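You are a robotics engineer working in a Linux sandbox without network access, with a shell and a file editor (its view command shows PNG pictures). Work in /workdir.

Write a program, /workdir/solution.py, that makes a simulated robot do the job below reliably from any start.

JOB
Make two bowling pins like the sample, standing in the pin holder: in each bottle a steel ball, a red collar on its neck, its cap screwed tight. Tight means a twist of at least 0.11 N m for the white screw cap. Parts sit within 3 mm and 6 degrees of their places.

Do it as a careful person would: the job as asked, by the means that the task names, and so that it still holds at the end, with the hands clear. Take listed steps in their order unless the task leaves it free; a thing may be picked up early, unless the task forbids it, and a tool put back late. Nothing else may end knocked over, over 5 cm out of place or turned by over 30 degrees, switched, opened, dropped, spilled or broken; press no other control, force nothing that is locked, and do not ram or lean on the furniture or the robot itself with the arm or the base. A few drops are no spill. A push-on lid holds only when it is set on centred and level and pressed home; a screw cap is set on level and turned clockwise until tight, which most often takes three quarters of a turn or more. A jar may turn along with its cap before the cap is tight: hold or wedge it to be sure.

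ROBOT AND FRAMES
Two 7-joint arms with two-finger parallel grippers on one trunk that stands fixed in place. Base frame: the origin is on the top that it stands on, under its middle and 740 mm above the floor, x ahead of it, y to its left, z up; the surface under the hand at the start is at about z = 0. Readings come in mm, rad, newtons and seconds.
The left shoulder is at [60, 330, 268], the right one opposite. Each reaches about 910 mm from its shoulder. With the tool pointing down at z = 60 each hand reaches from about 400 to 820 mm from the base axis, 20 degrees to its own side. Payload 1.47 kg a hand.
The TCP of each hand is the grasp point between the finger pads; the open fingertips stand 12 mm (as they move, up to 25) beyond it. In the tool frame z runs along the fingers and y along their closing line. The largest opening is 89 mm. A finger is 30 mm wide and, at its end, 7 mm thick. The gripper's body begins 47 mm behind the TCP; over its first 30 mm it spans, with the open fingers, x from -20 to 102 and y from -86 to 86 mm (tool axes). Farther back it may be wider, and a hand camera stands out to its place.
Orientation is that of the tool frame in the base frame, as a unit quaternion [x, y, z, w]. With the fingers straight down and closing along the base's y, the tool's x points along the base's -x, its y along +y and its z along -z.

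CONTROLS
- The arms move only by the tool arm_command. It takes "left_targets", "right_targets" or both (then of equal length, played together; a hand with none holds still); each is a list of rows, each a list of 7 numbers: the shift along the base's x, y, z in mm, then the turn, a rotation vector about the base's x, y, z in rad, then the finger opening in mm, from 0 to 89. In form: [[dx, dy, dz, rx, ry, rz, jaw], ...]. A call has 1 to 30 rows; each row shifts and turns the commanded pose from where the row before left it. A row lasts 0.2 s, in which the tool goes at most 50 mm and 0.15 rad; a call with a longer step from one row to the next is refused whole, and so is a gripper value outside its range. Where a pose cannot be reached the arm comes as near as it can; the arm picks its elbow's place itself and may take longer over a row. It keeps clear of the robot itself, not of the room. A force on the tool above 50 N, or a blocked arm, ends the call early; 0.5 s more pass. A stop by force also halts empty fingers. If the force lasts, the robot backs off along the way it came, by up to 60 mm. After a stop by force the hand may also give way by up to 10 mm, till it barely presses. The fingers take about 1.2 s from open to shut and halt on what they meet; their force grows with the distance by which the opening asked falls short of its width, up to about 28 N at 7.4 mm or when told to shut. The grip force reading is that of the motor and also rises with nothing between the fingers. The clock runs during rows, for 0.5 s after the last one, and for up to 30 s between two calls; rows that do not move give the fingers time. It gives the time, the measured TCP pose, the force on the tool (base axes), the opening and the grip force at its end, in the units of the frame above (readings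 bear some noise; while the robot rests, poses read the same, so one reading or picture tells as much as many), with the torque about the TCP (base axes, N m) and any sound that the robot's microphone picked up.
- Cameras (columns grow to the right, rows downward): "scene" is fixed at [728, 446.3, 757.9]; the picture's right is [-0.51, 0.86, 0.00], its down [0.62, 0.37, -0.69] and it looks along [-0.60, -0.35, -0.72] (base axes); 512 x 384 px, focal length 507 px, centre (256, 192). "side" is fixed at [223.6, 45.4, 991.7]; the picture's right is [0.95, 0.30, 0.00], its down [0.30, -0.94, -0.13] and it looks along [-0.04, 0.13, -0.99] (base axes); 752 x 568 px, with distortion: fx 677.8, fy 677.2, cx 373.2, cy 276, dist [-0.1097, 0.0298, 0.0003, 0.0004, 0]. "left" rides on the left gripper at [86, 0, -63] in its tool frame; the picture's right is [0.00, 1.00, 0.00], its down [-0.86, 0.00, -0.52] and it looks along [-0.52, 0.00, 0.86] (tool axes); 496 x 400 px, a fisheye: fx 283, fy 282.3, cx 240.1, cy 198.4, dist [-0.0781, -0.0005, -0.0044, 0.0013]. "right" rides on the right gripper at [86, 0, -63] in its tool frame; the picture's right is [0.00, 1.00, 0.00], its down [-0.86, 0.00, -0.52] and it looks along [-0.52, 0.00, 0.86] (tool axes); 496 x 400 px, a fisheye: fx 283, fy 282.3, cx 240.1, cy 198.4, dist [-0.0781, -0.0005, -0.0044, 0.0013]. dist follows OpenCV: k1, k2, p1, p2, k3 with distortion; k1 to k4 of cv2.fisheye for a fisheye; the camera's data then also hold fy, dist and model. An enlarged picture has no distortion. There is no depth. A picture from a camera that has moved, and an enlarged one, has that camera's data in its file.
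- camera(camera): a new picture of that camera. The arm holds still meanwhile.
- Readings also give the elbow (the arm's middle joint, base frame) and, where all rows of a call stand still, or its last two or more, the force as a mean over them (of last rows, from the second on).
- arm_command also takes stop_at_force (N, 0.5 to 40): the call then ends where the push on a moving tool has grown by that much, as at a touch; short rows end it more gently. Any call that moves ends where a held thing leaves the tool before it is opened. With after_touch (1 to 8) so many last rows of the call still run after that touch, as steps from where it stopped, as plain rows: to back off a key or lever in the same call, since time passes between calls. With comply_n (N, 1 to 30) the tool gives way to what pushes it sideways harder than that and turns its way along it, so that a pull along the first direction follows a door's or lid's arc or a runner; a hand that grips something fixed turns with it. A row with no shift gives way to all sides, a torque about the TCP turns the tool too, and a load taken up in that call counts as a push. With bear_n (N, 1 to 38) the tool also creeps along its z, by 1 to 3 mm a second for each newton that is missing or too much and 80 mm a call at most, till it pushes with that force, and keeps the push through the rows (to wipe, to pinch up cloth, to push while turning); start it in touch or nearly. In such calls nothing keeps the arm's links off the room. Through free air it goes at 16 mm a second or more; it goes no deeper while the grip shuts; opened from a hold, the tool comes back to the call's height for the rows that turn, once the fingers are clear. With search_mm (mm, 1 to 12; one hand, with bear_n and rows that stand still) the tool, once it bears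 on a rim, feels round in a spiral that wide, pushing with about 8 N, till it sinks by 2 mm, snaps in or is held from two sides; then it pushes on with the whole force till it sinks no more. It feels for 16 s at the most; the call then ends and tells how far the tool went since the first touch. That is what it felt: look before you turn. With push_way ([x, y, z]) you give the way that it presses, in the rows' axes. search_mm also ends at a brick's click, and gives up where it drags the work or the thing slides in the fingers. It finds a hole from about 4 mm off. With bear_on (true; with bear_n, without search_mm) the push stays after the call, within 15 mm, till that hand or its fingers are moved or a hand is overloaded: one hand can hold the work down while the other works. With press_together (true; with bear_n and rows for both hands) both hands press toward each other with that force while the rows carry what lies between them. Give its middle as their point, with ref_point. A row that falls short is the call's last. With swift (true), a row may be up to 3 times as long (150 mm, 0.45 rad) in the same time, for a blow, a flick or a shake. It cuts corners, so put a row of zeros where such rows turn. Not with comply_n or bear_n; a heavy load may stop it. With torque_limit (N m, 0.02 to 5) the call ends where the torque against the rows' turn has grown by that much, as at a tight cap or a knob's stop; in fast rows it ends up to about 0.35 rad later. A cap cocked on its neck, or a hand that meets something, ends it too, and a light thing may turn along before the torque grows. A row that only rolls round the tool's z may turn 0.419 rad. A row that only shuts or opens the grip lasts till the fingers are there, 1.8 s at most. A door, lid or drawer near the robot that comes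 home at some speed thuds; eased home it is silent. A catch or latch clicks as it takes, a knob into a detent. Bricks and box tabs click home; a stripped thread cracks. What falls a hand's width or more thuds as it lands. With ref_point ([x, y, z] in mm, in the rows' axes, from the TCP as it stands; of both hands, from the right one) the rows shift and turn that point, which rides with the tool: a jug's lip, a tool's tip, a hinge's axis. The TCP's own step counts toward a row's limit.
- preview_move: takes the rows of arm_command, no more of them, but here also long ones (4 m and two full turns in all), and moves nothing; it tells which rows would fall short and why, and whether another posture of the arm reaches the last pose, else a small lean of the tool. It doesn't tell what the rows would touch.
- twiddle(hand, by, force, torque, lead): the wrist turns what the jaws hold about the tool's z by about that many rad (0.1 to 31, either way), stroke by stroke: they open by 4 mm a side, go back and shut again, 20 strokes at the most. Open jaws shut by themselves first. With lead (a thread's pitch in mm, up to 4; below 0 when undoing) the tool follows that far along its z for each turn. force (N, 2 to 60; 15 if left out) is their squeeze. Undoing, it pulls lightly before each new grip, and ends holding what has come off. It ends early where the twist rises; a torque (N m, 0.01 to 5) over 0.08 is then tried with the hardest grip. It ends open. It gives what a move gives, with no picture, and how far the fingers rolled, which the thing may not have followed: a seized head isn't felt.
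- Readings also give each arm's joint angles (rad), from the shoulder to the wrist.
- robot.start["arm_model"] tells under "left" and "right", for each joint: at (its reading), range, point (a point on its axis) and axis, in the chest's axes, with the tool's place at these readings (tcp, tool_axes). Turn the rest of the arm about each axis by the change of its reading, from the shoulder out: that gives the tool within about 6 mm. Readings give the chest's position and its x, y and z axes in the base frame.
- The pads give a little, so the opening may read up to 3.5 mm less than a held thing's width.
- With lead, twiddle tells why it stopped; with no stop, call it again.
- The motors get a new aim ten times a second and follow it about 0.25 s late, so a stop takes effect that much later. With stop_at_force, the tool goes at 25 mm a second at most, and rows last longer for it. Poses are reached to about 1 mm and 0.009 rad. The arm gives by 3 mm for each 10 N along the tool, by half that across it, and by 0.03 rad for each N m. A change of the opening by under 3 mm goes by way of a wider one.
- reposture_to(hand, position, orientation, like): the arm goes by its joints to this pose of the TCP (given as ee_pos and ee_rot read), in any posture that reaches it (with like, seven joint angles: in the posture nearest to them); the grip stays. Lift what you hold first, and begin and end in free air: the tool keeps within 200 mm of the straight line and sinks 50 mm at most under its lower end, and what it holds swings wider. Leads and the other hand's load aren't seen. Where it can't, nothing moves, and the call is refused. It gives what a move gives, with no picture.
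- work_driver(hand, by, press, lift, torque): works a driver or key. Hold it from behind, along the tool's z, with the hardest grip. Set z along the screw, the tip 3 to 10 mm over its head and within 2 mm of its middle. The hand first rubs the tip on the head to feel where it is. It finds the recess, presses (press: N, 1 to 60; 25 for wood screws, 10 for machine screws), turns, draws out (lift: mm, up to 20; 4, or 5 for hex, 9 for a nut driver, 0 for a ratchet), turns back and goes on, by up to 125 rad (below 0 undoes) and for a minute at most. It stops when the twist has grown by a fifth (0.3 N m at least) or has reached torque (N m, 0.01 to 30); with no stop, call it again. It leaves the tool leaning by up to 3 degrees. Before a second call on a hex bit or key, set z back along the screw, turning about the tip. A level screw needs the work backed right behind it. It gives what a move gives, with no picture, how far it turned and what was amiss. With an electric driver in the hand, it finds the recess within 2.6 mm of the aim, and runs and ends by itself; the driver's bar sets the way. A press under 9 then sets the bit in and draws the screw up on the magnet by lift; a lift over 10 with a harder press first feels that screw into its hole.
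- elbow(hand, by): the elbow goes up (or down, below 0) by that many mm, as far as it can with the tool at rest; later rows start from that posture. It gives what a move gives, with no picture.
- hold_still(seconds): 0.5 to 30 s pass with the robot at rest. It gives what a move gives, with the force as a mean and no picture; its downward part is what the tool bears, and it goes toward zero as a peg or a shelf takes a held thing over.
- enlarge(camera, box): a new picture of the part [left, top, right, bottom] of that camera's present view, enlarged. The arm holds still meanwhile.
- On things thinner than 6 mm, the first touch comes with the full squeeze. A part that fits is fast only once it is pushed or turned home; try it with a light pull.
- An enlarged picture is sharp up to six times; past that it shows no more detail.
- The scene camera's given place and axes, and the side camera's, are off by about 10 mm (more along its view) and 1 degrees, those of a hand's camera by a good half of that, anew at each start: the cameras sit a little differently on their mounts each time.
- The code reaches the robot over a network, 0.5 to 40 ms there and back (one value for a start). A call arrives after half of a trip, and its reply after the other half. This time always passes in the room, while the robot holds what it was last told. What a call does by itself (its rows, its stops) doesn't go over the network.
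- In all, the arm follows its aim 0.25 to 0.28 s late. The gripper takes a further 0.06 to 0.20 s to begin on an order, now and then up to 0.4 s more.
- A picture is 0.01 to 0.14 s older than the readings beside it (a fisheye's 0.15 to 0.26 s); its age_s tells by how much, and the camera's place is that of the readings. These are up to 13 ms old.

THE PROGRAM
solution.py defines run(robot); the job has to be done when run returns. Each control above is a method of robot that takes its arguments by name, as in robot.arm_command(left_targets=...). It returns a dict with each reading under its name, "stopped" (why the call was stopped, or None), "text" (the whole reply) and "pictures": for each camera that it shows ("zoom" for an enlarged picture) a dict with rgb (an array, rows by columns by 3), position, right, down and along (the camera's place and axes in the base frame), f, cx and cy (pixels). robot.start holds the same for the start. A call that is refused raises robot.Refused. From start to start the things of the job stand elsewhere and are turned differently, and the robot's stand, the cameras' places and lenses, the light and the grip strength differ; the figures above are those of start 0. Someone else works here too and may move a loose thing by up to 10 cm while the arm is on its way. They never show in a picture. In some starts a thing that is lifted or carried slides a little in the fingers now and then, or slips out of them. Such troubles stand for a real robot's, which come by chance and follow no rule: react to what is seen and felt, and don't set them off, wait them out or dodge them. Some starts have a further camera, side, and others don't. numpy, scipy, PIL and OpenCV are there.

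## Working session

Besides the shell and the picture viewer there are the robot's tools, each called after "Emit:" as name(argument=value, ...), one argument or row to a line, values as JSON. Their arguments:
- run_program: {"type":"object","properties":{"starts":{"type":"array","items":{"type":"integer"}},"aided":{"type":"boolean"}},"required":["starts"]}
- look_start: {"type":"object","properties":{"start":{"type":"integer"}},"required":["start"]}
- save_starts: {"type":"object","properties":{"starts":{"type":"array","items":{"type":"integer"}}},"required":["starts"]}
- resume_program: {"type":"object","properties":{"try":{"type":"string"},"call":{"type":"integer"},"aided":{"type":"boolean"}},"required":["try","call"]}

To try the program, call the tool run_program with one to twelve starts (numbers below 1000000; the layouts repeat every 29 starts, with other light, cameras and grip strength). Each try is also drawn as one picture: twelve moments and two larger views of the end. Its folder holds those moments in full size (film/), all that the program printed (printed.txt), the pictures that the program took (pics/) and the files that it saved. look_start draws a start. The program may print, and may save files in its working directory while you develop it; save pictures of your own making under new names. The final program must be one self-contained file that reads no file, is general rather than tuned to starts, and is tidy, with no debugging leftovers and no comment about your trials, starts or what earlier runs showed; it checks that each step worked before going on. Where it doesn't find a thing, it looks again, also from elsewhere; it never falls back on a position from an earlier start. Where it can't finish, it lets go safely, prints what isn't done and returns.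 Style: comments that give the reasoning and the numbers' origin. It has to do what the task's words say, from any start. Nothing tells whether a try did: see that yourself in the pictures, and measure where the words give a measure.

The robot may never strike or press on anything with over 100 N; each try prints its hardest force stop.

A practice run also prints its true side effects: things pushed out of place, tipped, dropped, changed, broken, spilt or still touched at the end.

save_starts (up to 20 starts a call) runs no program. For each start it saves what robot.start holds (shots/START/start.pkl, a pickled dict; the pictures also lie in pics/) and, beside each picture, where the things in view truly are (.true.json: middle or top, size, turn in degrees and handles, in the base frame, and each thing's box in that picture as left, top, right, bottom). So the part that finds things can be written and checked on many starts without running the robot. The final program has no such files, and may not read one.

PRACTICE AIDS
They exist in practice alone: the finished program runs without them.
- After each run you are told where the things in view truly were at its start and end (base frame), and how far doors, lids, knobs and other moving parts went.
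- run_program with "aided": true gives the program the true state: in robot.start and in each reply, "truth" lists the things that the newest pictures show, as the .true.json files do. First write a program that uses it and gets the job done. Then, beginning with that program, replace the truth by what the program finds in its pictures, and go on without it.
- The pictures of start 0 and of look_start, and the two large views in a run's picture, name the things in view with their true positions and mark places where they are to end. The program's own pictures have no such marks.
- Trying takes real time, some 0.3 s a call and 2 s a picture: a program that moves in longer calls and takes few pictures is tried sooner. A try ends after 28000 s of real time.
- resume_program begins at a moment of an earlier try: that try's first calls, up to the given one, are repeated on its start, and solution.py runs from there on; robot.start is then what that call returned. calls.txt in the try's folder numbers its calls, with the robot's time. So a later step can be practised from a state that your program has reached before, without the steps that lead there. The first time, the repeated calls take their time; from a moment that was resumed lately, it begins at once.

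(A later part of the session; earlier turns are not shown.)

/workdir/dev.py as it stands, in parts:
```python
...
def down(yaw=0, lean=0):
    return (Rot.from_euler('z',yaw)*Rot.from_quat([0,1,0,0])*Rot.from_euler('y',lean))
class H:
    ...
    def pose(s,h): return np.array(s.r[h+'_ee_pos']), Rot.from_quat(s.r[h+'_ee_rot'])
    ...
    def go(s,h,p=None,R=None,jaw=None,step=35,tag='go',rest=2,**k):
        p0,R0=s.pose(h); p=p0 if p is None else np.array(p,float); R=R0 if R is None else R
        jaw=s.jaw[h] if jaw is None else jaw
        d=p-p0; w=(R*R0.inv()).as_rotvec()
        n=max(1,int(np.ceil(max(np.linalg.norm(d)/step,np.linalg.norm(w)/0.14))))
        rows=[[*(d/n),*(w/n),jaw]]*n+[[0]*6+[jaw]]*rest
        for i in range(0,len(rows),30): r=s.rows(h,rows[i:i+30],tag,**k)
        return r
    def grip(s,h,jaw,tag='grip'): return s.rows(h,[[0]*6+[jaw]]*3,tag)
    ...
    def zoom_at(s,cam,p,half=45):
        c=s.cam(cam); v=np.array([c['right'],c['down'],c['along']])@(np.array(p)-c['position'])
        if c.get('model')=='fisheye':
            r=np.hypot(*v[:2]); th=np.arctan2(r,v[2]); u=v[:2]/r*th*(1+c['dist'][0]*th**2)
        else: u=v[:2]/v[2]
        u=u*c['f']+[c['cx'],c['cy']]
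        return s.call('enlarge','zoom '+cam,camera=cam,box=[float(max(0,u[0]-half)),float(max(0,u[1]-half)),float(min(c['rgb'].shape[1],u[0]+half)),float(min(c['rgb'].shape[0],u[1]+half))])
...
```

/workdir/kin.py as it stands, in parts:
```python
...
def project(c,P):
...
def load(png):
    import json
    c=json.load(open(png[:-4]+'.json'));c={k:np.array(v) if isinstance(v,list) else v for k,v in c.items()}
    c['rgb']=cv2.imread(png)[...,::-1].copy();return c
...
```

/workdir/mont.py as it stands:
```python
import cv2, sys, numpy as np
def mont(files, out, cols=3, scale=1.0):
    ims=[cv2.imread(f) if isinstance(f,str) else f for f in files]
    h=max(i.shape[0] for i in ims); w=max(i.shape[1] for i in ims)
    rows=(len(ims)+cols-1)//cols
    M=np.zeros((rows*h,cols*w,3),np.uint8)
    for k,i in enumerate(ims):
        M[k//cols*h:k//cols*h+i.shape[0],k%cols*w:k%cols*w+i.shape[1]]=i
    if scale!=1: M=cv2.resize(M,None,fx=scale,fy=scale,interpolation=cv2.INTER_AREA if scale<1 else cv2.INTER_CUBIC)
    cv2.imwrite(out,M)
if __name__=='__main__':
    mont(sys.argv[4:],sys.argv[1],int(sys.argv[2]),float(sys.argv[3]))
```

View /workdir/v/a.png

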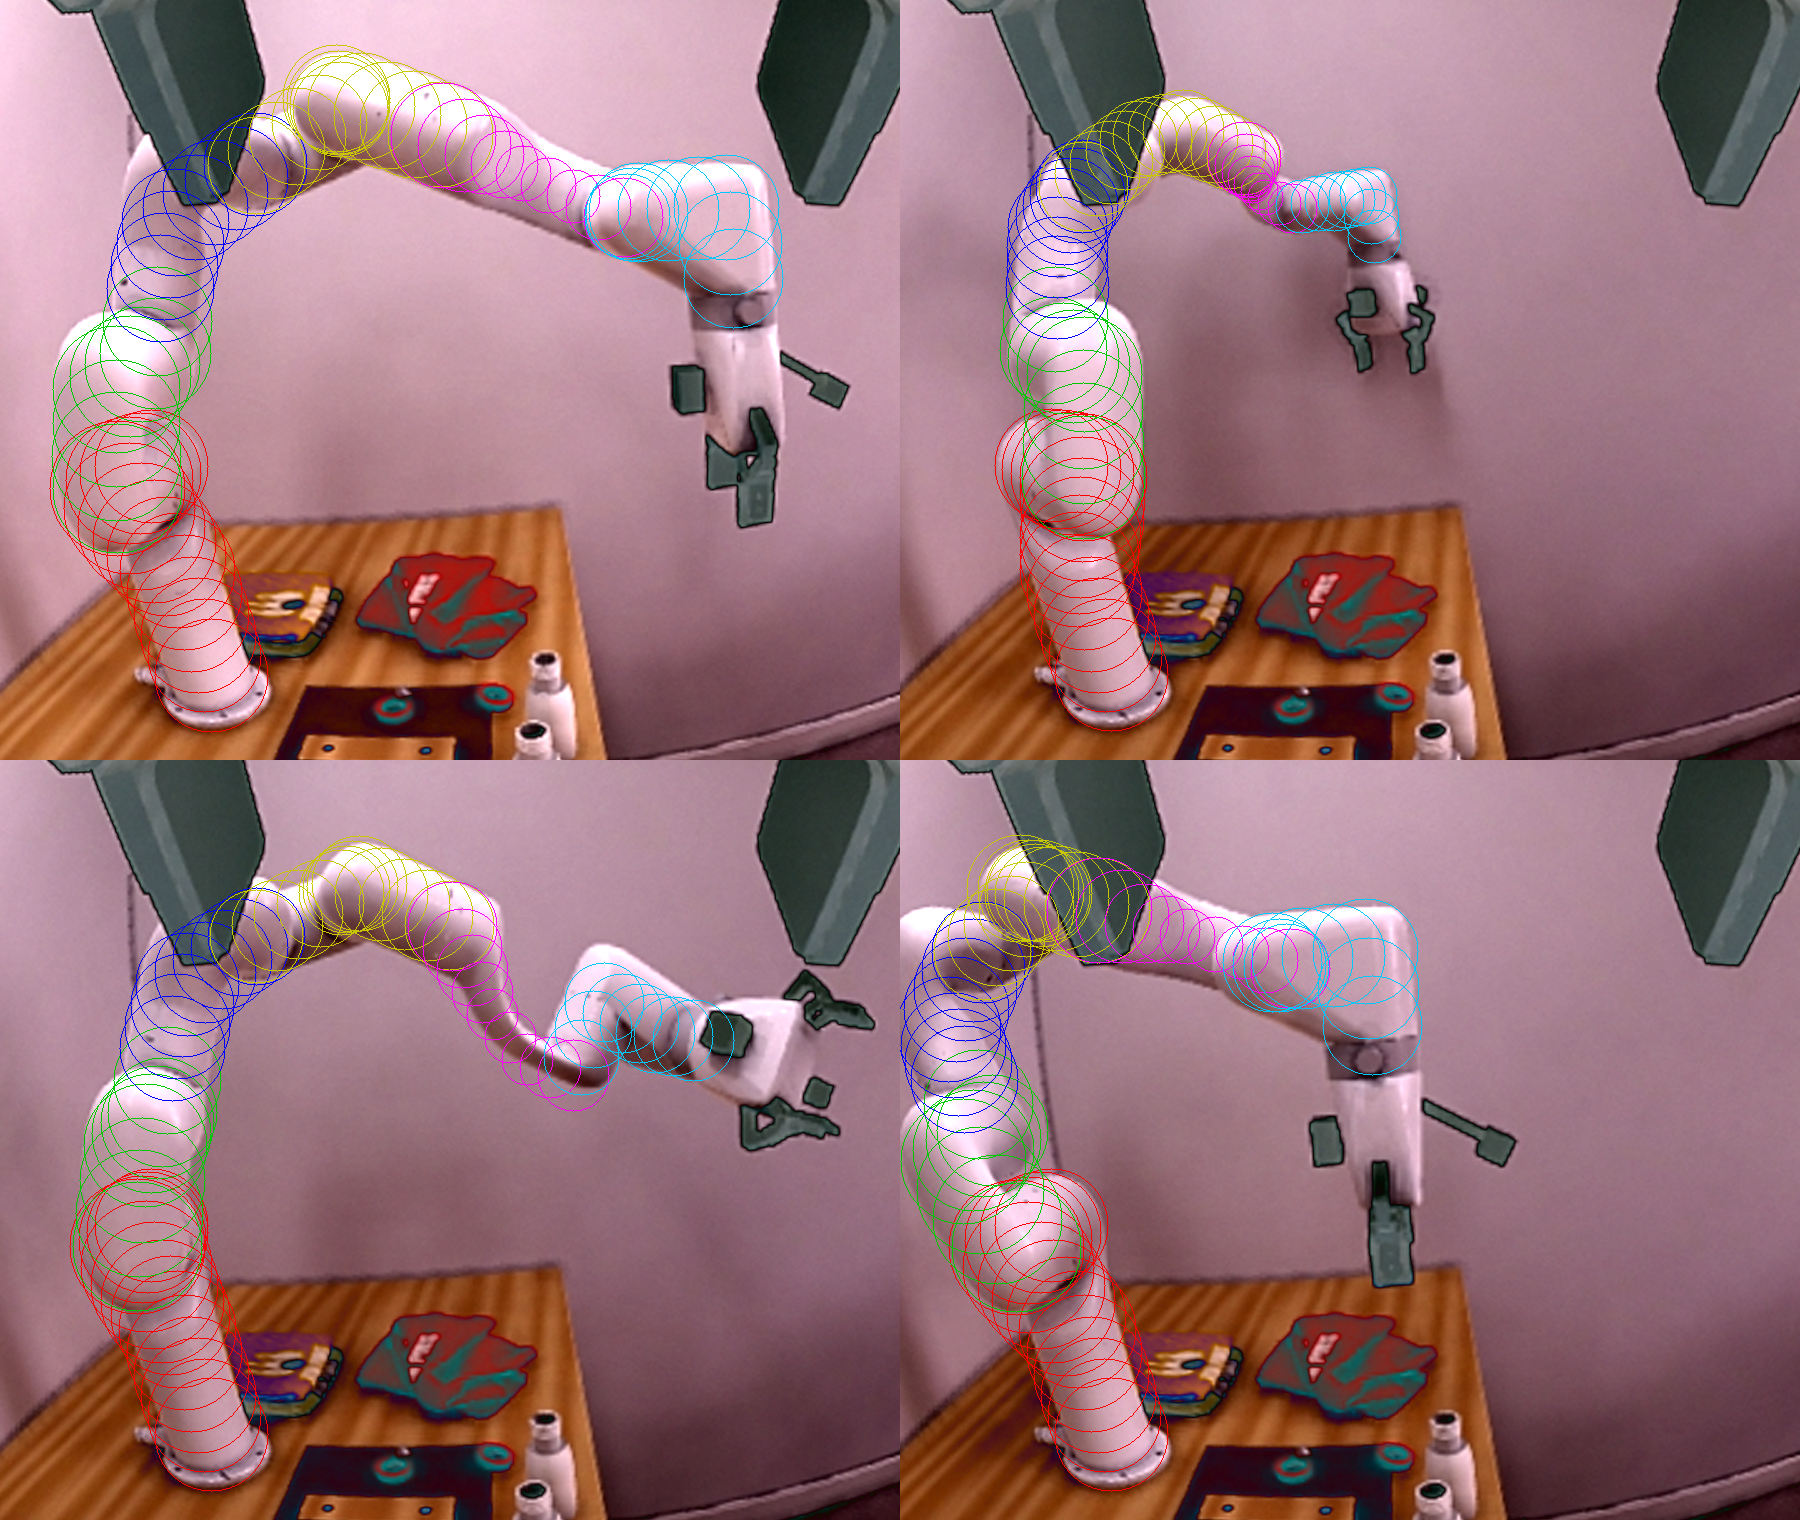

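View /workdir/v/b.png

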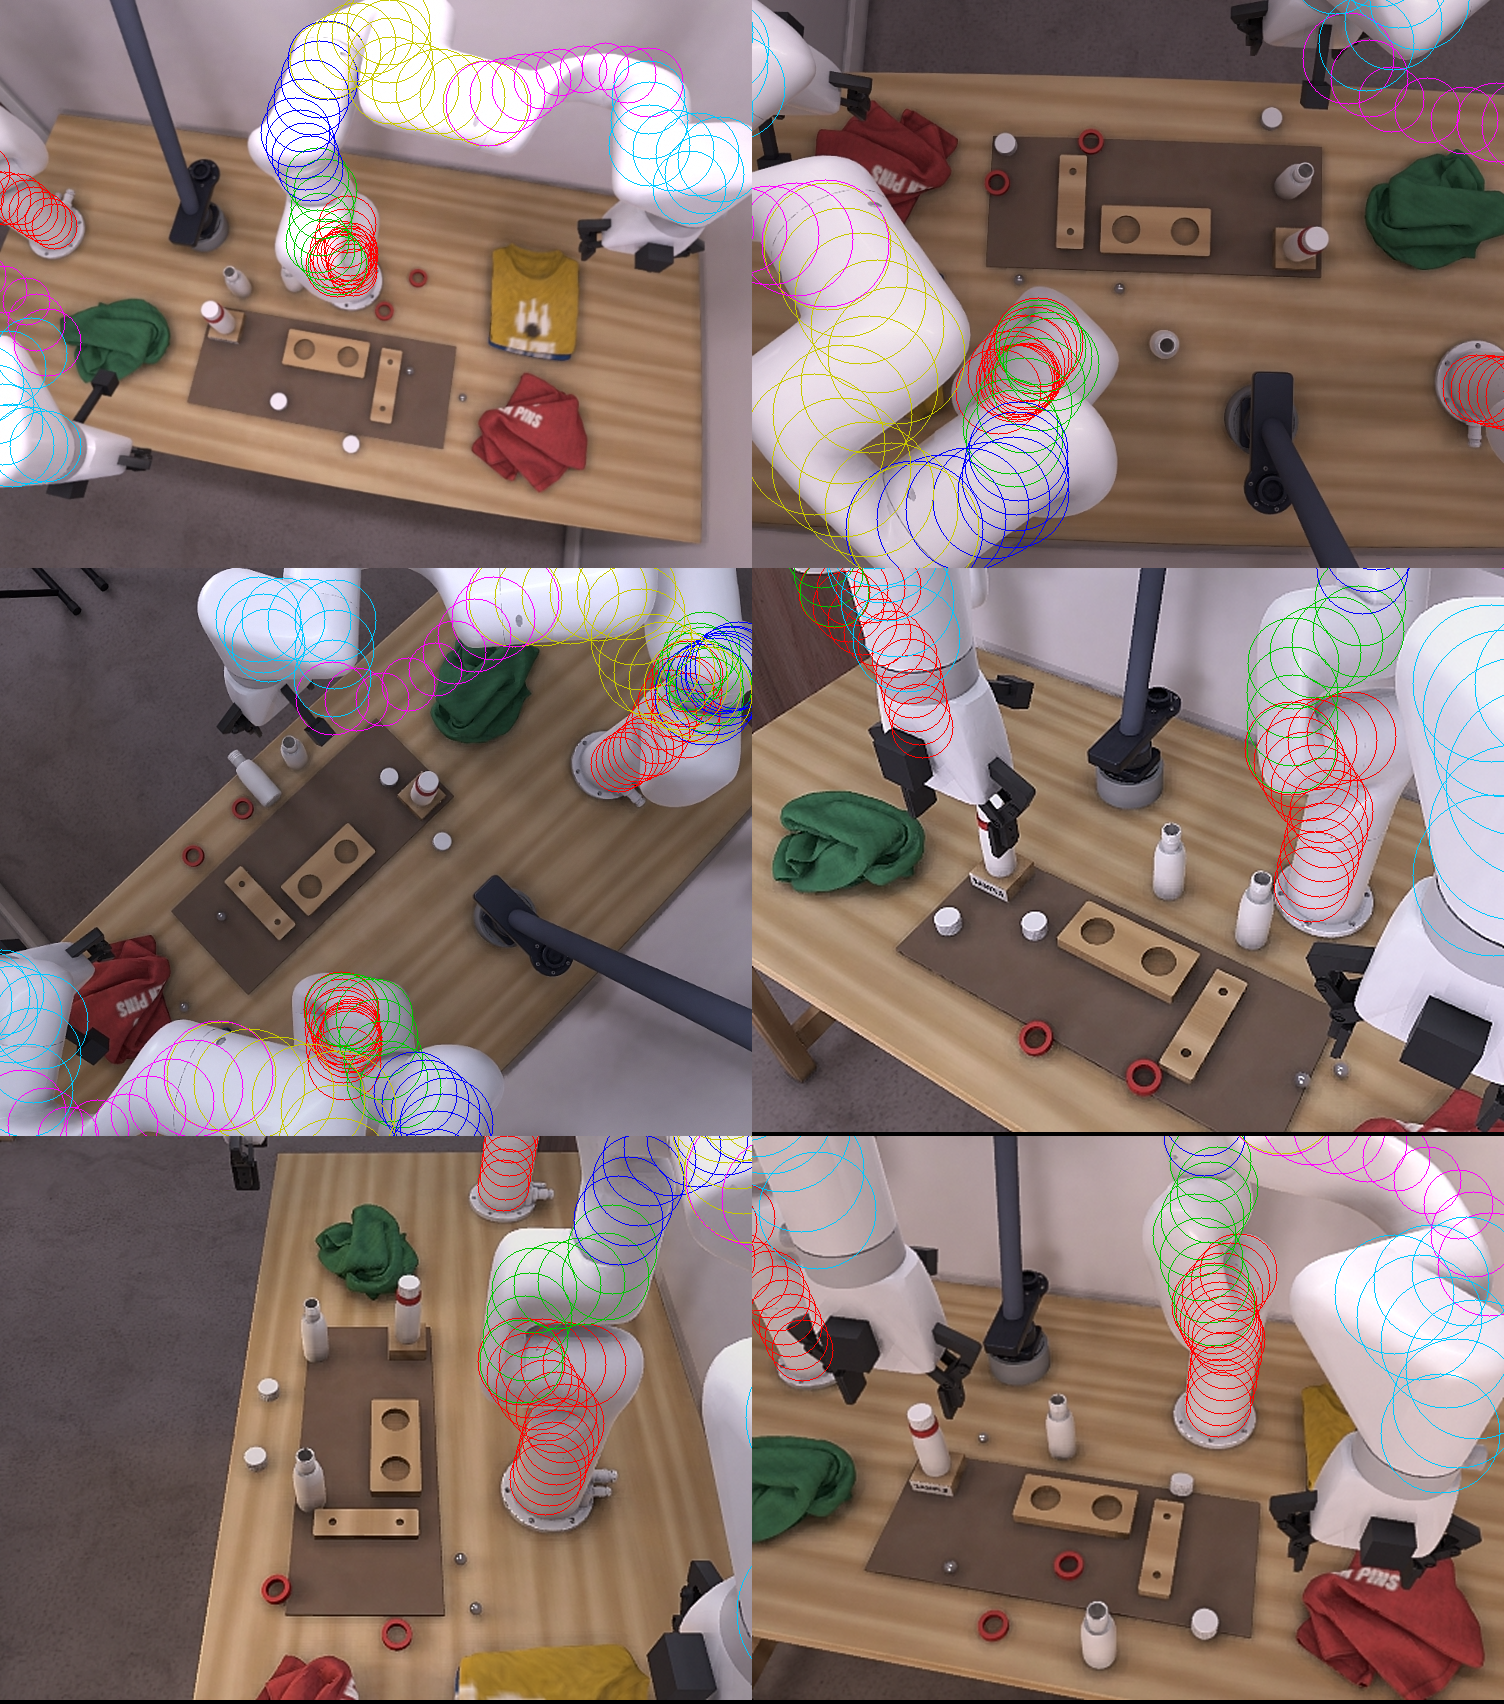

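```bash
cd /workdir; cat >> kin.py <<'E'
def rays(c,u):
    u=(np.asarray(u,float)-[c['cx'],c['cy']])/[c['f'],c.get('fy',c['f'])]
    r=np.linalg.norm(u,axis=-1,keepdims=True)+1e-12
    k=c.get('dist',[0]*4);t=r.copy()
    if c.get('model')=='fisheye':
        for _ in range(8): t=r/(1+k[0]*t**2+k[1]*t**4+k[2]*t**6+k[3]*t**8)
        v=np.concatenate([u/r*np.sin(t),np.cos(t)],-1)
    else:
        for _ in range(8): t=r/(1+k[0]*t**2+k[1]*t**4)
        v=np.concatenate([u/r*t,t*0+1],-1)
    return v@np.array([c['right'],c['down'],c['along']])
def onplane(c,u,z):
    d=rays(c,u);return c['position']+d*((z-c['position'][2])/d[...,2:])
E
cat > t5.py <<'E'
from kin import *
from scipy.optimize import least_squares
np.set_printoptions(precision=1,suppress=True)
c=load('shots/12/pics/000_side.png');print(onplane(c,[[60,117],[700,200],[700,540],[100,470]],0))
c=load('shots/22/pics/000_scene.png');print(onplane(c,[[188,12],[365,12],[130,383]],0))
c=load('shots/28/pics/000_scene.png');print(onplane(c,[[365,80],[0,150],[150,118]],0))
# pole
obs=[]
for s in range(29):
  for cam in('scene','side'):
    c=load(f'shots/{s}/pics/000_{cam}.png');im=cv2.GaussianBlur(c['rgb'].astype(float),(0,0),1)
    for z in (200,300,400,500,600):
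        p=np.array([-20-(z-100)*.3,0,z]);a=np.array([-.3,0,1]);n=np.cross(a,p-c['position']);n/=np.linalg.norm(n)
        t=np.arange(-70,70.);u=project(c,p+t[:,None]*n)
        if (p-c['position'])@c['along']<200 or u.min()<0 or u[:,0].max()>im.shape[1]-2 or u[:,1].max()>im.shape[0]-2: continue
        v=im[u[:,1].round().astype(int),u[:,0].round().astype(int)];m=(v[:,2]>v[:,0]*1.1)&(v.max(1)<125)
        if 20<m.sum()<50 and np.ptp(t[m])<m.sum()+3: obs.append((z,n,p+n*t[m].mean(),m.sum()))
print(len(obs),np.median([o[3] for o in obs]))
r=least_squares(lambda x:[o[1]@(np.array([x[0]+x[1]*o[0],x[2]+x[3]*o[0],o[0]])-o[2]) for o in obs],np.zeros(4),loss='soft_l1',f_scale=5);print(r.x[0],r.x[1],r.x[2],r.x[3],np.std(r.fun))
from mont import mont
ims=[]
for s,cam,box in((25,'scene',(40,150,200,290)),(7,'side',(430,350,600,560))):
    c=load(f'shots/{s}/pics/000_{cam}.png');k=5
    im=cv2.resize(c['rgb'][...,::-1],None,fx=k,fy=k,interpolation=cv2.INTER_CUBIC)
    for z,col in((0,(0,0,255)),(100,(0,255,0))):
        for x in range(-140,80,20):
            for y in (-40,-20,0,20,40):
                u=project(c,[x,y,z])*k;cv2.circle(im,(int(u[0]),int(u[1])),5 if x==0 else 2,col,-1)
    ims.append(im[box[1]*k:box[3]*k,box[0]*k:box[2]*k])
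mont(ims,'v/a.png',2)
E
python3 t5.py | tail -n 14; python3 mont.py v/b.png 4 1 $(ls runs/004_start0/pics/*.png | grep -v 000_ | head -16)
```

```text
[[-227.4 -445.8    0. ]
 [-250.3 1075.1    0. ]
 [ 468.9 1063.2    0. ]
 [ 524.8  -85.3    0. ]]
[[ 509.9 -469.3    0. ]
 [ -24.5 -477.     0. ]
 [ 506.5  621.6    0. ]]
[[-223.1 1078.5    0. ]
 [-505.6  -58.6    0. ]
 [-425.1  348.4    0. ]]
87 29.0
-9.46750123150279 -0.16684288644953757 -1.7591899361935275 0.006267384940485115 10.20081022224843
```

View /workdir/v/a.png

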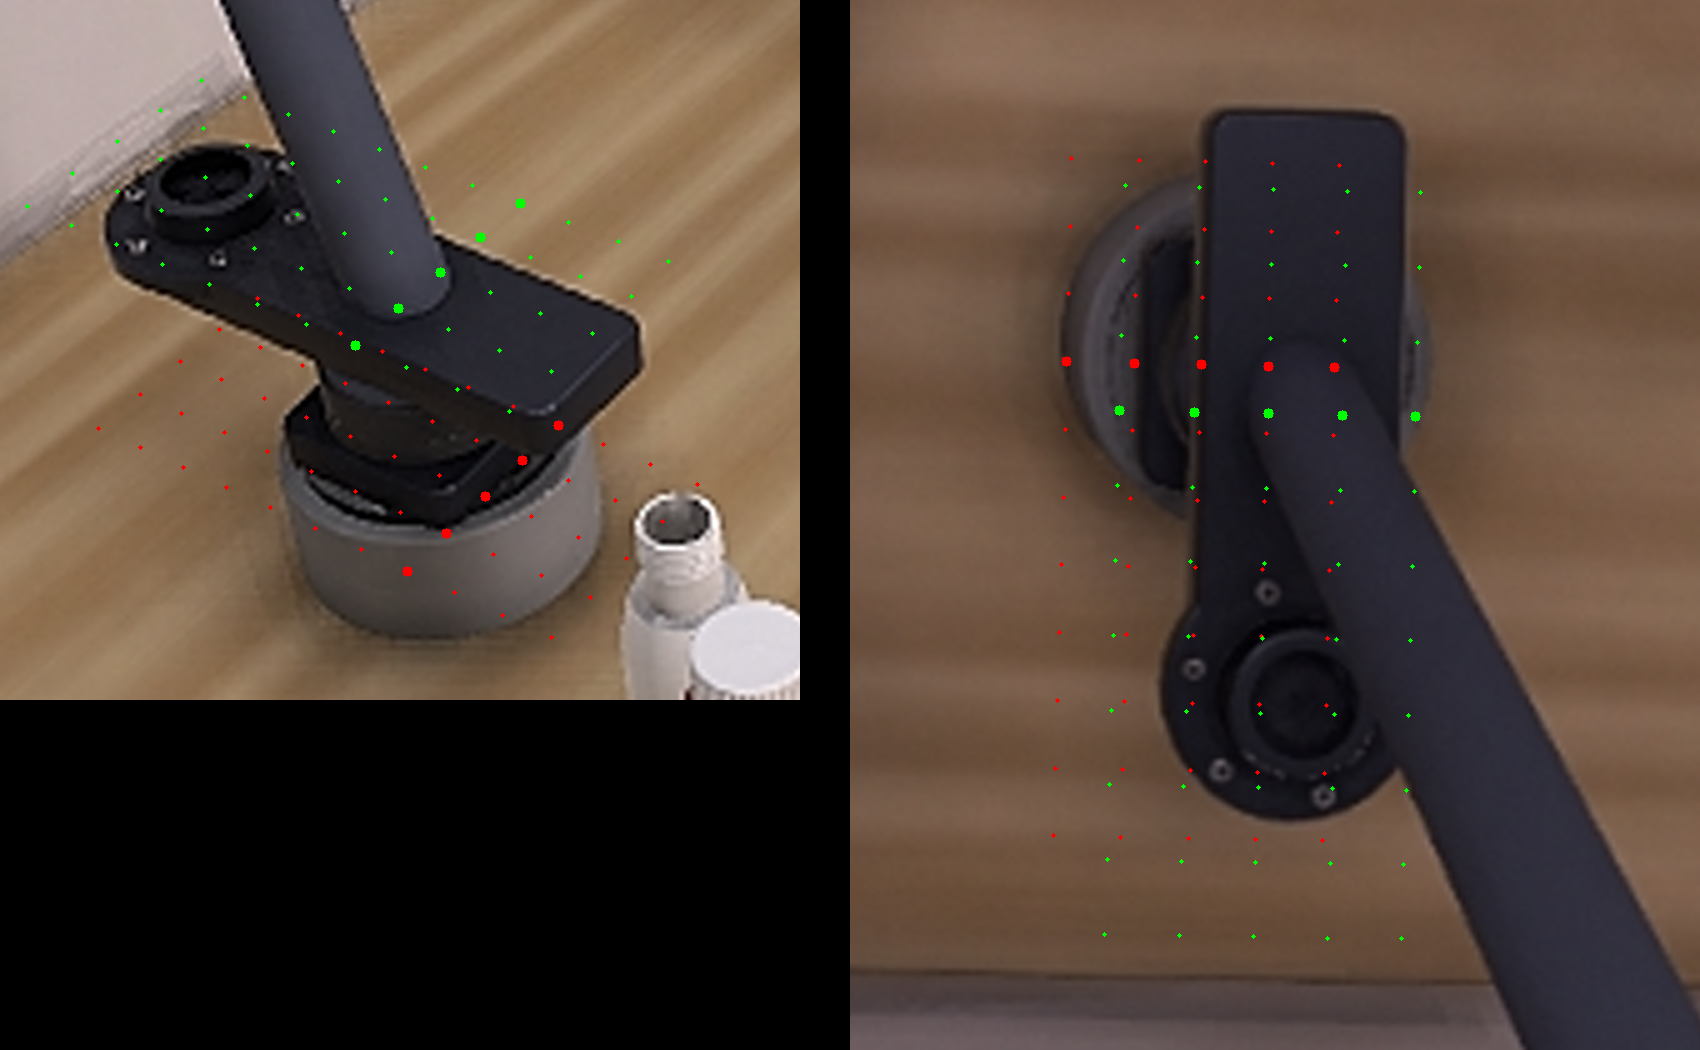

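View /workdir/v/b.png

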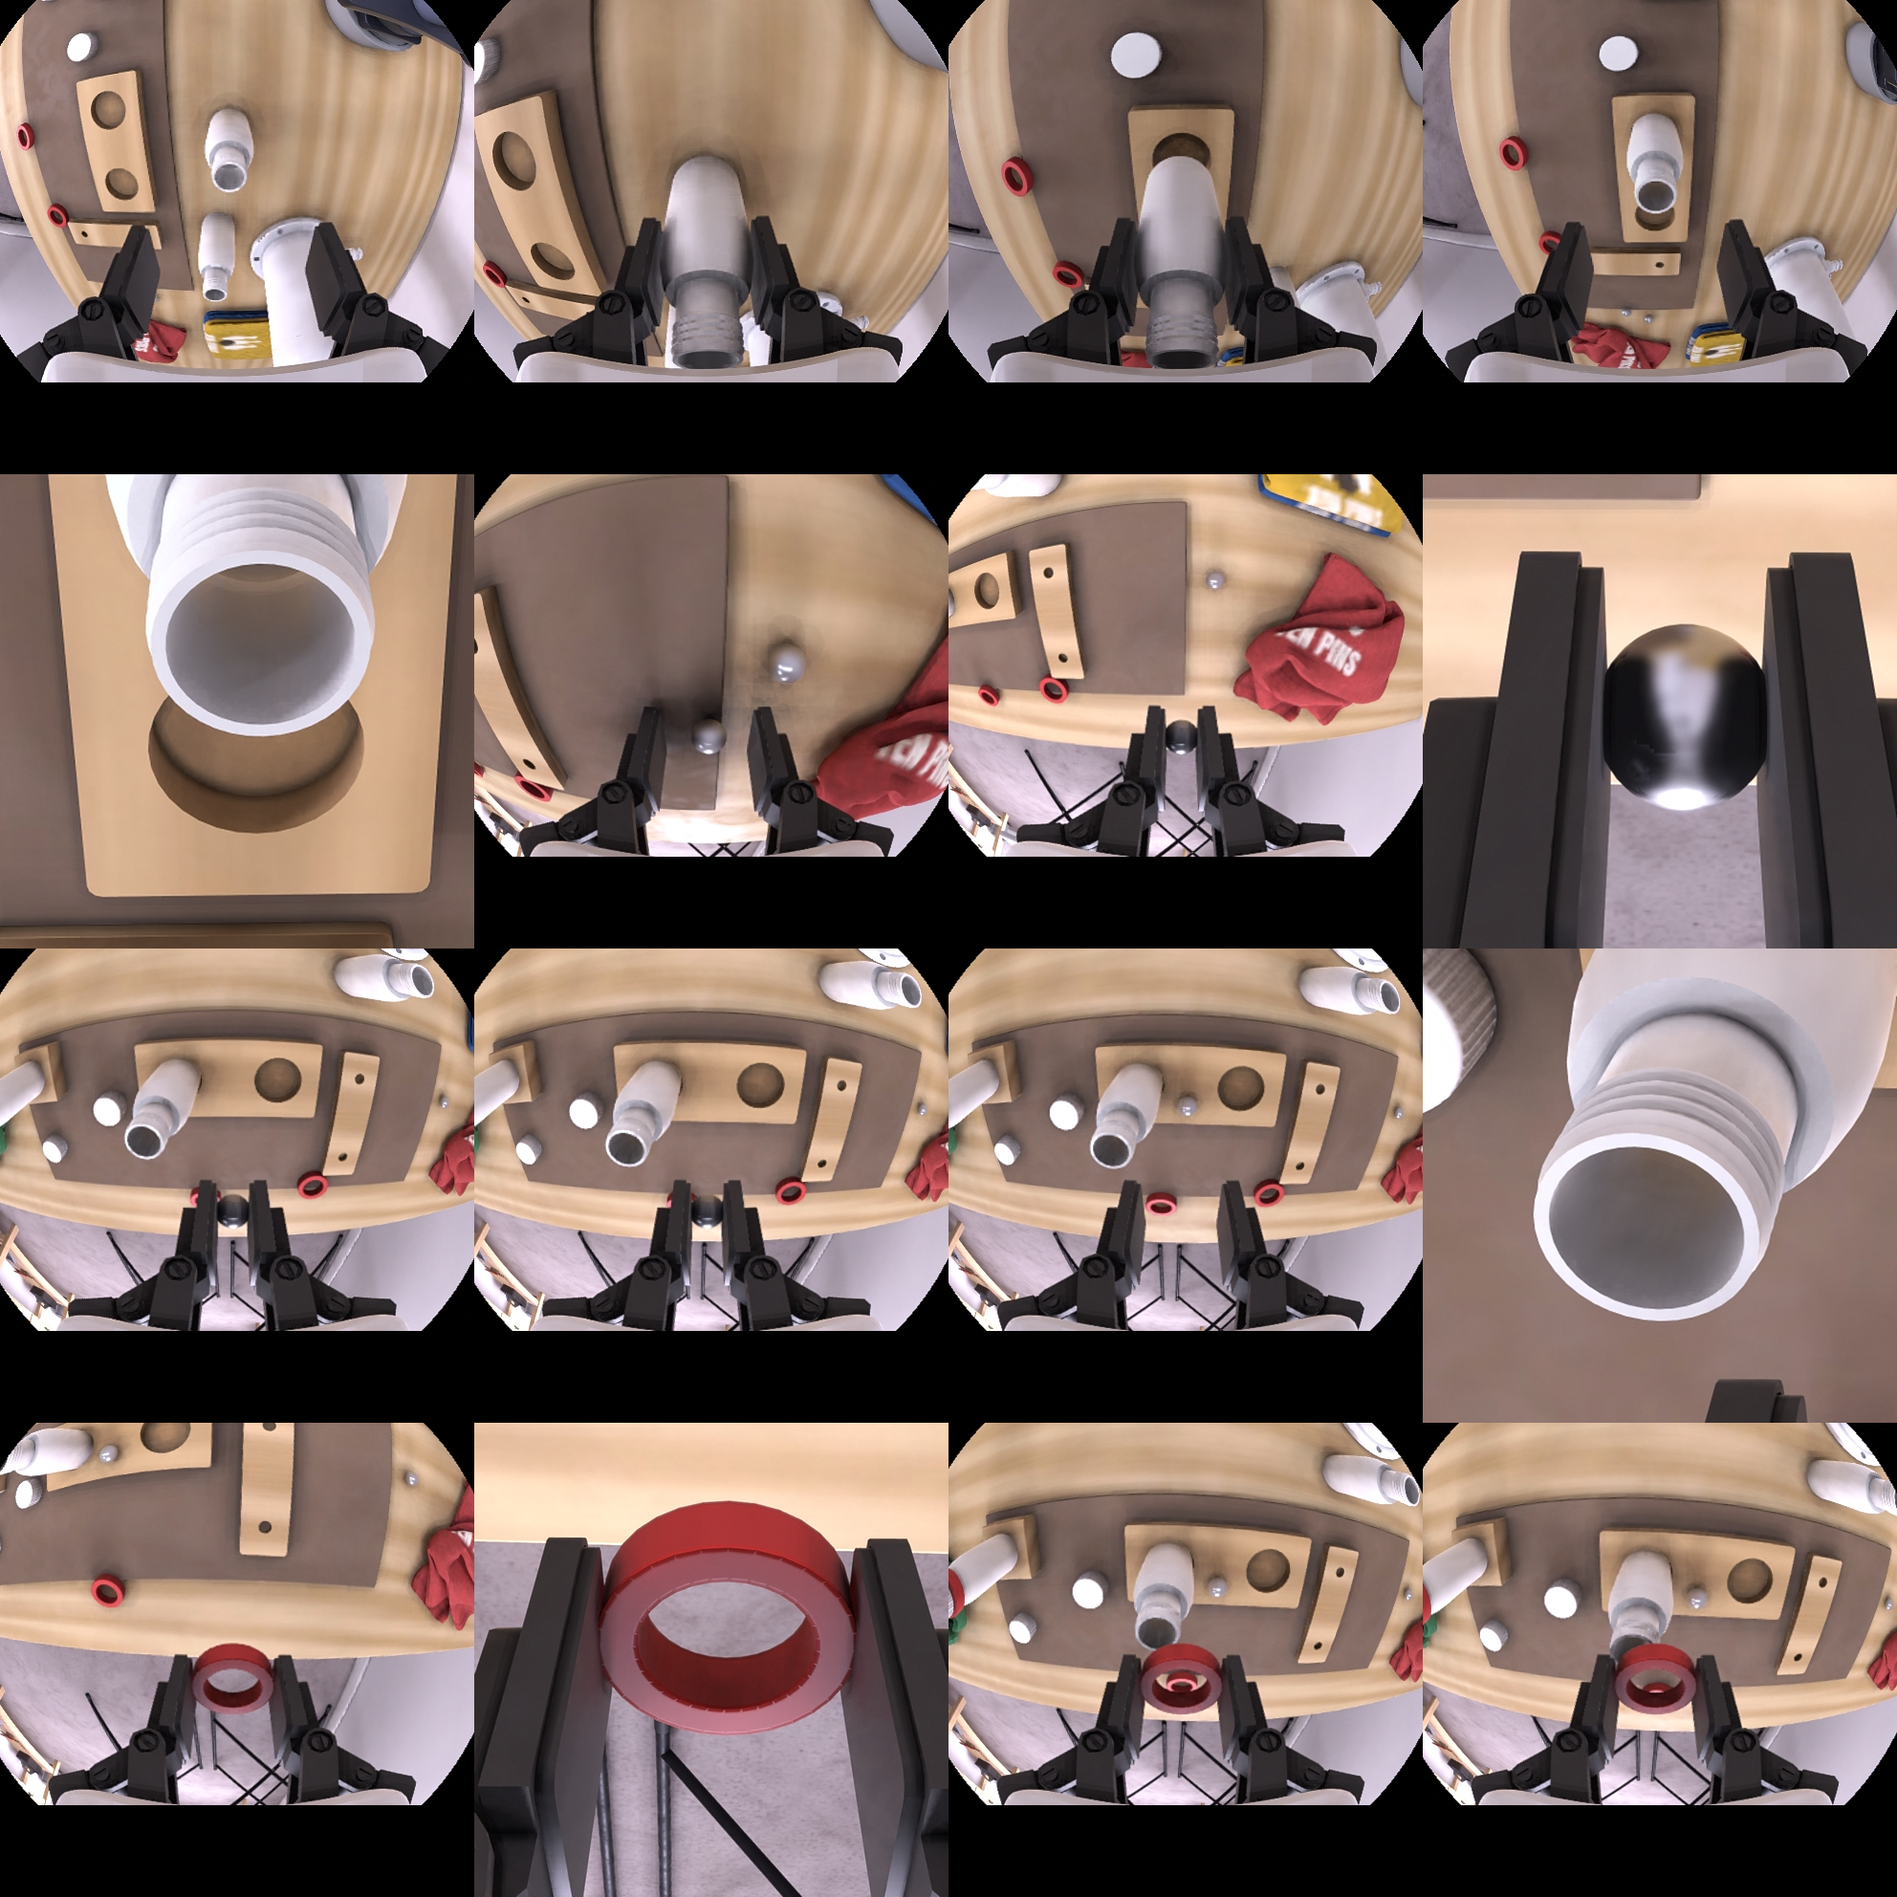

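```bash
cd /workdir; cat >> dev.py <<'E'
    def exact(s,h,p,R=None,jaw=None,tol=0.3,**k):
        R=s.pose(h)[1] if R is None else R
        s.go(h,p,R,jaw,**k)
        for _ in range(3):
            if np.linalg.norm(s.pose(h)[0]-p)<tol: break
            s.go(h,p,R,tag='  fix',rest=1)
    def look(s,h,p,half=45):
        r=s.zoom_at(h,p,half); s.truth2(r,p); return r
    def truth2(s,r,p):
        for t in r.get('truth',[]):
            if 'shirt' not in t['name'] and 'board' not in t['name'] and np.hypot(*(np.array(t['centre'])-p)[:2])<45: print('   T',t['name'],t['centre'],'yaw',t.get('yaw'),'tilt',t.get('tilt'),t.get('foot_top_z'),{k:v for k,v in t.items() if k not in('name','centre','size','yaw','tilt','foot_top_z','box')})
E
cat > solution.py <<'E'
import sys; sys.path.insert(0,'/workdir')
from dev import *
def run(robot):
    s=H(robot); R='right'; L='left'; D=down(np.pi/2); X,Y=220,150
    s.go(R,[399,-32,200],D,jaw=60); s.exact(R,[399,-32,150],D); s.look(R,[399,-32,112])
    s.exact(R,[399,-32,75],D,step=20); s.grip(R,0)
    s.go(R,[399,-32,180],D); s.go(R,[X,Y,180],D); s.exact(R,[X,Y,104],D); s.look(R,[X,Y,24],60)
    s.go(R,[X,Y,78],D,step=3,stop_at_force=4,rest=0); s.grip(R,0)
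    s.grip(R,55); s.go(R,[X,Y,170],D); s.look(R,[X,Y,120])
    # ball
    s.go(R,[395,76,170],D,jaw=35); s.exact(R,[395,76,70],D); s.look(R,[395,76,8]); s.exact(R,[395,76,27.5],D,step=20); s.grip(R,0)
    s.go(R,[395,76,160],D); s.exact(R,[X,Y,160],D); s.look(R,[X,Y,130],60)
    s.exact(R,[X,Y,149],D); s.grip(R,28); s.go(R,[X,Y,170],D); s.look(R,[X,Y,120])
    # look into the bottle
    s.go(R,[X,Y+87,190],D); s.look(R,[X,Y,120],40)
    # collar
    s.go(R,[344,99,180],D,jaw=55); s.exact(R,[344,99,70],D); s.look(R,[344,99,11]);s.exact(R,[344,99,32],D,step=20); s.grip(R,0); s.go(R,[344,99,160],D)
    s.exact(R,[X,Y,160],D); s.look(R,[X,Y,130],70); s.exact(R,[X,Y,151],D); s.go(R,[X,Y,115],D,step=3,stop_at_force=4,rest=0); s.grip(R,0);s.look(R,[X,Y,100],70)
    s.grip(R,50); s.go(R,[X,Y,170],D); s.look(R,[X,Y,110],60)
    # cap
    s.go(R,[256,278,170],D,jaw=50); s.exact(R,[256,278,80],D);s.look(R,[256,278,25]); s.exact(R,[256,278,35],D,step=20); s.grip(R,0); s.go(R,[256,278,170],D)
    s.exact(R,[X,Y,165],D); s.look(R,[X,Y,135],70); s.exact(R,[X,Y,153],D); s.go(R,[X,Y,125],D,step=2,stop_at_force=3,rest=0); s.grip(R,0); s.look(R,[X,Y,120],70)
    s.zoom_at('scene',[X,Y,100],32)
E
```

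```text
(no output)
```

Emit:
run_program(
  starts=[25],
  aided=true,
)

```text
start 25: the program ran to its end; ended at 116 s after 114 calls; force stops 0; side effects: pin lid1 is still touched; picture: runs/008_start25/film.png
truly, at the start (base frame, mm): empty white bottle middle [399.0, -32.0, 56.0], turned -49.0 degrees; steel ball middle [377.0, 277.0, 8.0], turned -126.0 degrees; red collar middle [113.0, 230.0, 5.0], turned 71.0 degrees; empty white bottle middle [136.0, -44.0, 56.0], turned 14.0 degrees; steel ball middle [395.0, 76.0, 8.0], turned -104.0 degrees; red collar middle [344.0, 99.0, 11.0], turned -97.0 degrees; white screw cap middle [256.0, 278.0, 16.0], turned -14.0 degrees; white screw cap middle [149.0, 85.0, 13.0], turned 60.0 degrees; red t-shirt middle [298.0, 530.0, 22.0]; pin work board middle [260.0, 110.0, 73.0], turned 90.0 degrees; pin holder middle [220.0, 110.0, 15.0], turned 90.0 degrees
truly, at the end (base frame, mm): empty white bottle middle [399.0, -32.0, 56.0], turned -49.0 degrees; steel ball middle [377.0, 277.0, 8.0], turned -126.0 degrees; red collar middle [113.0, 230.0, 5.0], turned 71.0 degrees; empty white bottle middle [136.0, -44.0, 56.0], turned 14.0 degrees; steel ball middle [217.0, 150.0, 20.0], turned -92.0 degrees; red collar middle [322.0, 2.0, 11.0], turned -100.0 degrees; white screw cap middle [220.0, 150.0, 105.0], turned -14.0 degrees; white screw cap middle [149.0, 85.0, 13.0], turned 60.0 degrees; pin holder middle [220.0, 110.0, 15.0], turned 90.0 degrees; pin work board middle [260.0, 110.0, 73.0], turned 90.0 degrees; red t-shirt middle [298.0, 530.0, 22.0]; folded t-shirt middle [39.0, 500.0, 31.0], turned 91.0 degrees; folded t-shirt middle [39.0, 508.0, 10.0], turned 89.0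 degrees
.9, 149.3, 165.0] q=[0.708, -0.707, 0.0, -0.001] F=[-0.4, 0.4, -0.1] T=[-0.01, 0.0, 0.03] w=30.3 g=27.5 stop=None ["right joints allow a turn about the tool's z of: [2.094, -0.349]"]
[  fix] t=106.8 right p=[219.7, 150.3, 164.0] q=[-0.707, 0.707, 0.0, 0.001] F=[0.1, 0.4, 0.4] T=[-0.01, 0.0, 0.01] w=30.3 g=28.3 stop=None ["right joints allow a turn about the tool's z of: [2.094, -0.349]"]
[  fix] t=107.7 right p=[220.2, 149.2, 166.2] q=[-0.705, 0.71, 0.001, -0.004] F=[-0.4, -0.5, -0.3] T=[-0.02, -0.01, 0.02] w=30.3 g=27.9 stop=None ["right joints allow a turn about the tool's z of: [2.094, -0.349]"]
[zoom right] ['3.14 times; it has an f, cx and cy of its own']
   T steel ball [217.0, 150.0, 20.0] yaw -92.0 tilt 84 [10.0, 30.0] {}
   T white screw cap [220.0, 149.0, 147.0] yaw -14.0 tilt 0 [137.0, 156.0] {}
   T pin holder [220.0, 110.0, 15.0] yaw 90.0 tilt 0 [6.0, 24.0] {}
[go] t=108.9 right p=[220.4, 149.2, 153.9] q=[0.708, -0.706, 0.0, 0.0] F=[-0.04, 0.19, -0.24] T=[0.04, 0.01, 0.03] w=30.3 g=27.9 stop=None ["right joints allow a turn about the tool's z of: [2.094, -0.349]"]
[  fix] t=109.9 right p=[219.9, 149.9, 153.5] q=[0.707, -0.707, -0.001, -0.001] F=[-0.5, -0.4, -0.2] T=[0.0, 0.0, 0.02] w=30.3 g=27.9 stop=None ["right joints allow a turn about the tool's z of: [2.094, -0.349]"]
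[  fix] t=110.8 right p=[219.9, 149.8, 153.5] q=[0.708, -0.706, -0.001, -0.001] F=[-0.8, 0.4, -0.5] T=[0.01, 0.0, 0.03] w=30.3 g=27.6 stop=None ["right joints allow a turn about the tool's z of: [2.094, -0.349]"]
[  fix] t=111.8 right p=[219.8, 150.0, 152.6] q=[-0.707, 0.707, -0.004, -0.001] F=[0.2, 0.1, 0.9] T=[0.03, 0.0, -0.05] w=30.3 g=27.9 stop=None ["right joints allow a turn about the tool's z of: [2.094, -0.349]"]
[go] t=115.1 right p=[219.8, 149.6, 124.4] q=[0.707, -0.707, 0.001, -0.001] F=[0.0, 0.0, 0.0] T=[0.02, -0.03, 0.01] w=30.3 g=28.2 stop=None ["right joints allow a turn about the tool's z of: [6.283, -0.349]"]
[grip] t=116.3 right p=[219.9, 149.6, 124.5] q=[0.707, -0.707, 0.001, -0.001] F=[0.09, -0.13, -0.21] T=[-0.02, 0.03, -0.03] w=30.3 g=28.1 stop=None ["right joints allow a turn about the tool's z of: [6.283, -0.349]"]
[zoom right] ['2.74 times; it has an f, cx and cy of its own']
   T steel ball [217.0, 150.0, 20.0] yaw -92.0 tilt 84 [10.0, 30.0] {}
   T white screw cap [220.0, 150.0, 105.0] yaw -14.0 tilt 0 [95.0, 115.0] {}
   T pin holder [220.0, 110.0, 15.0] yaw 90.0 tilt 0 [6.0, 24.0] {}
[zoom scene] ['6.00 times; it has an f, cx and cy of its own']
```

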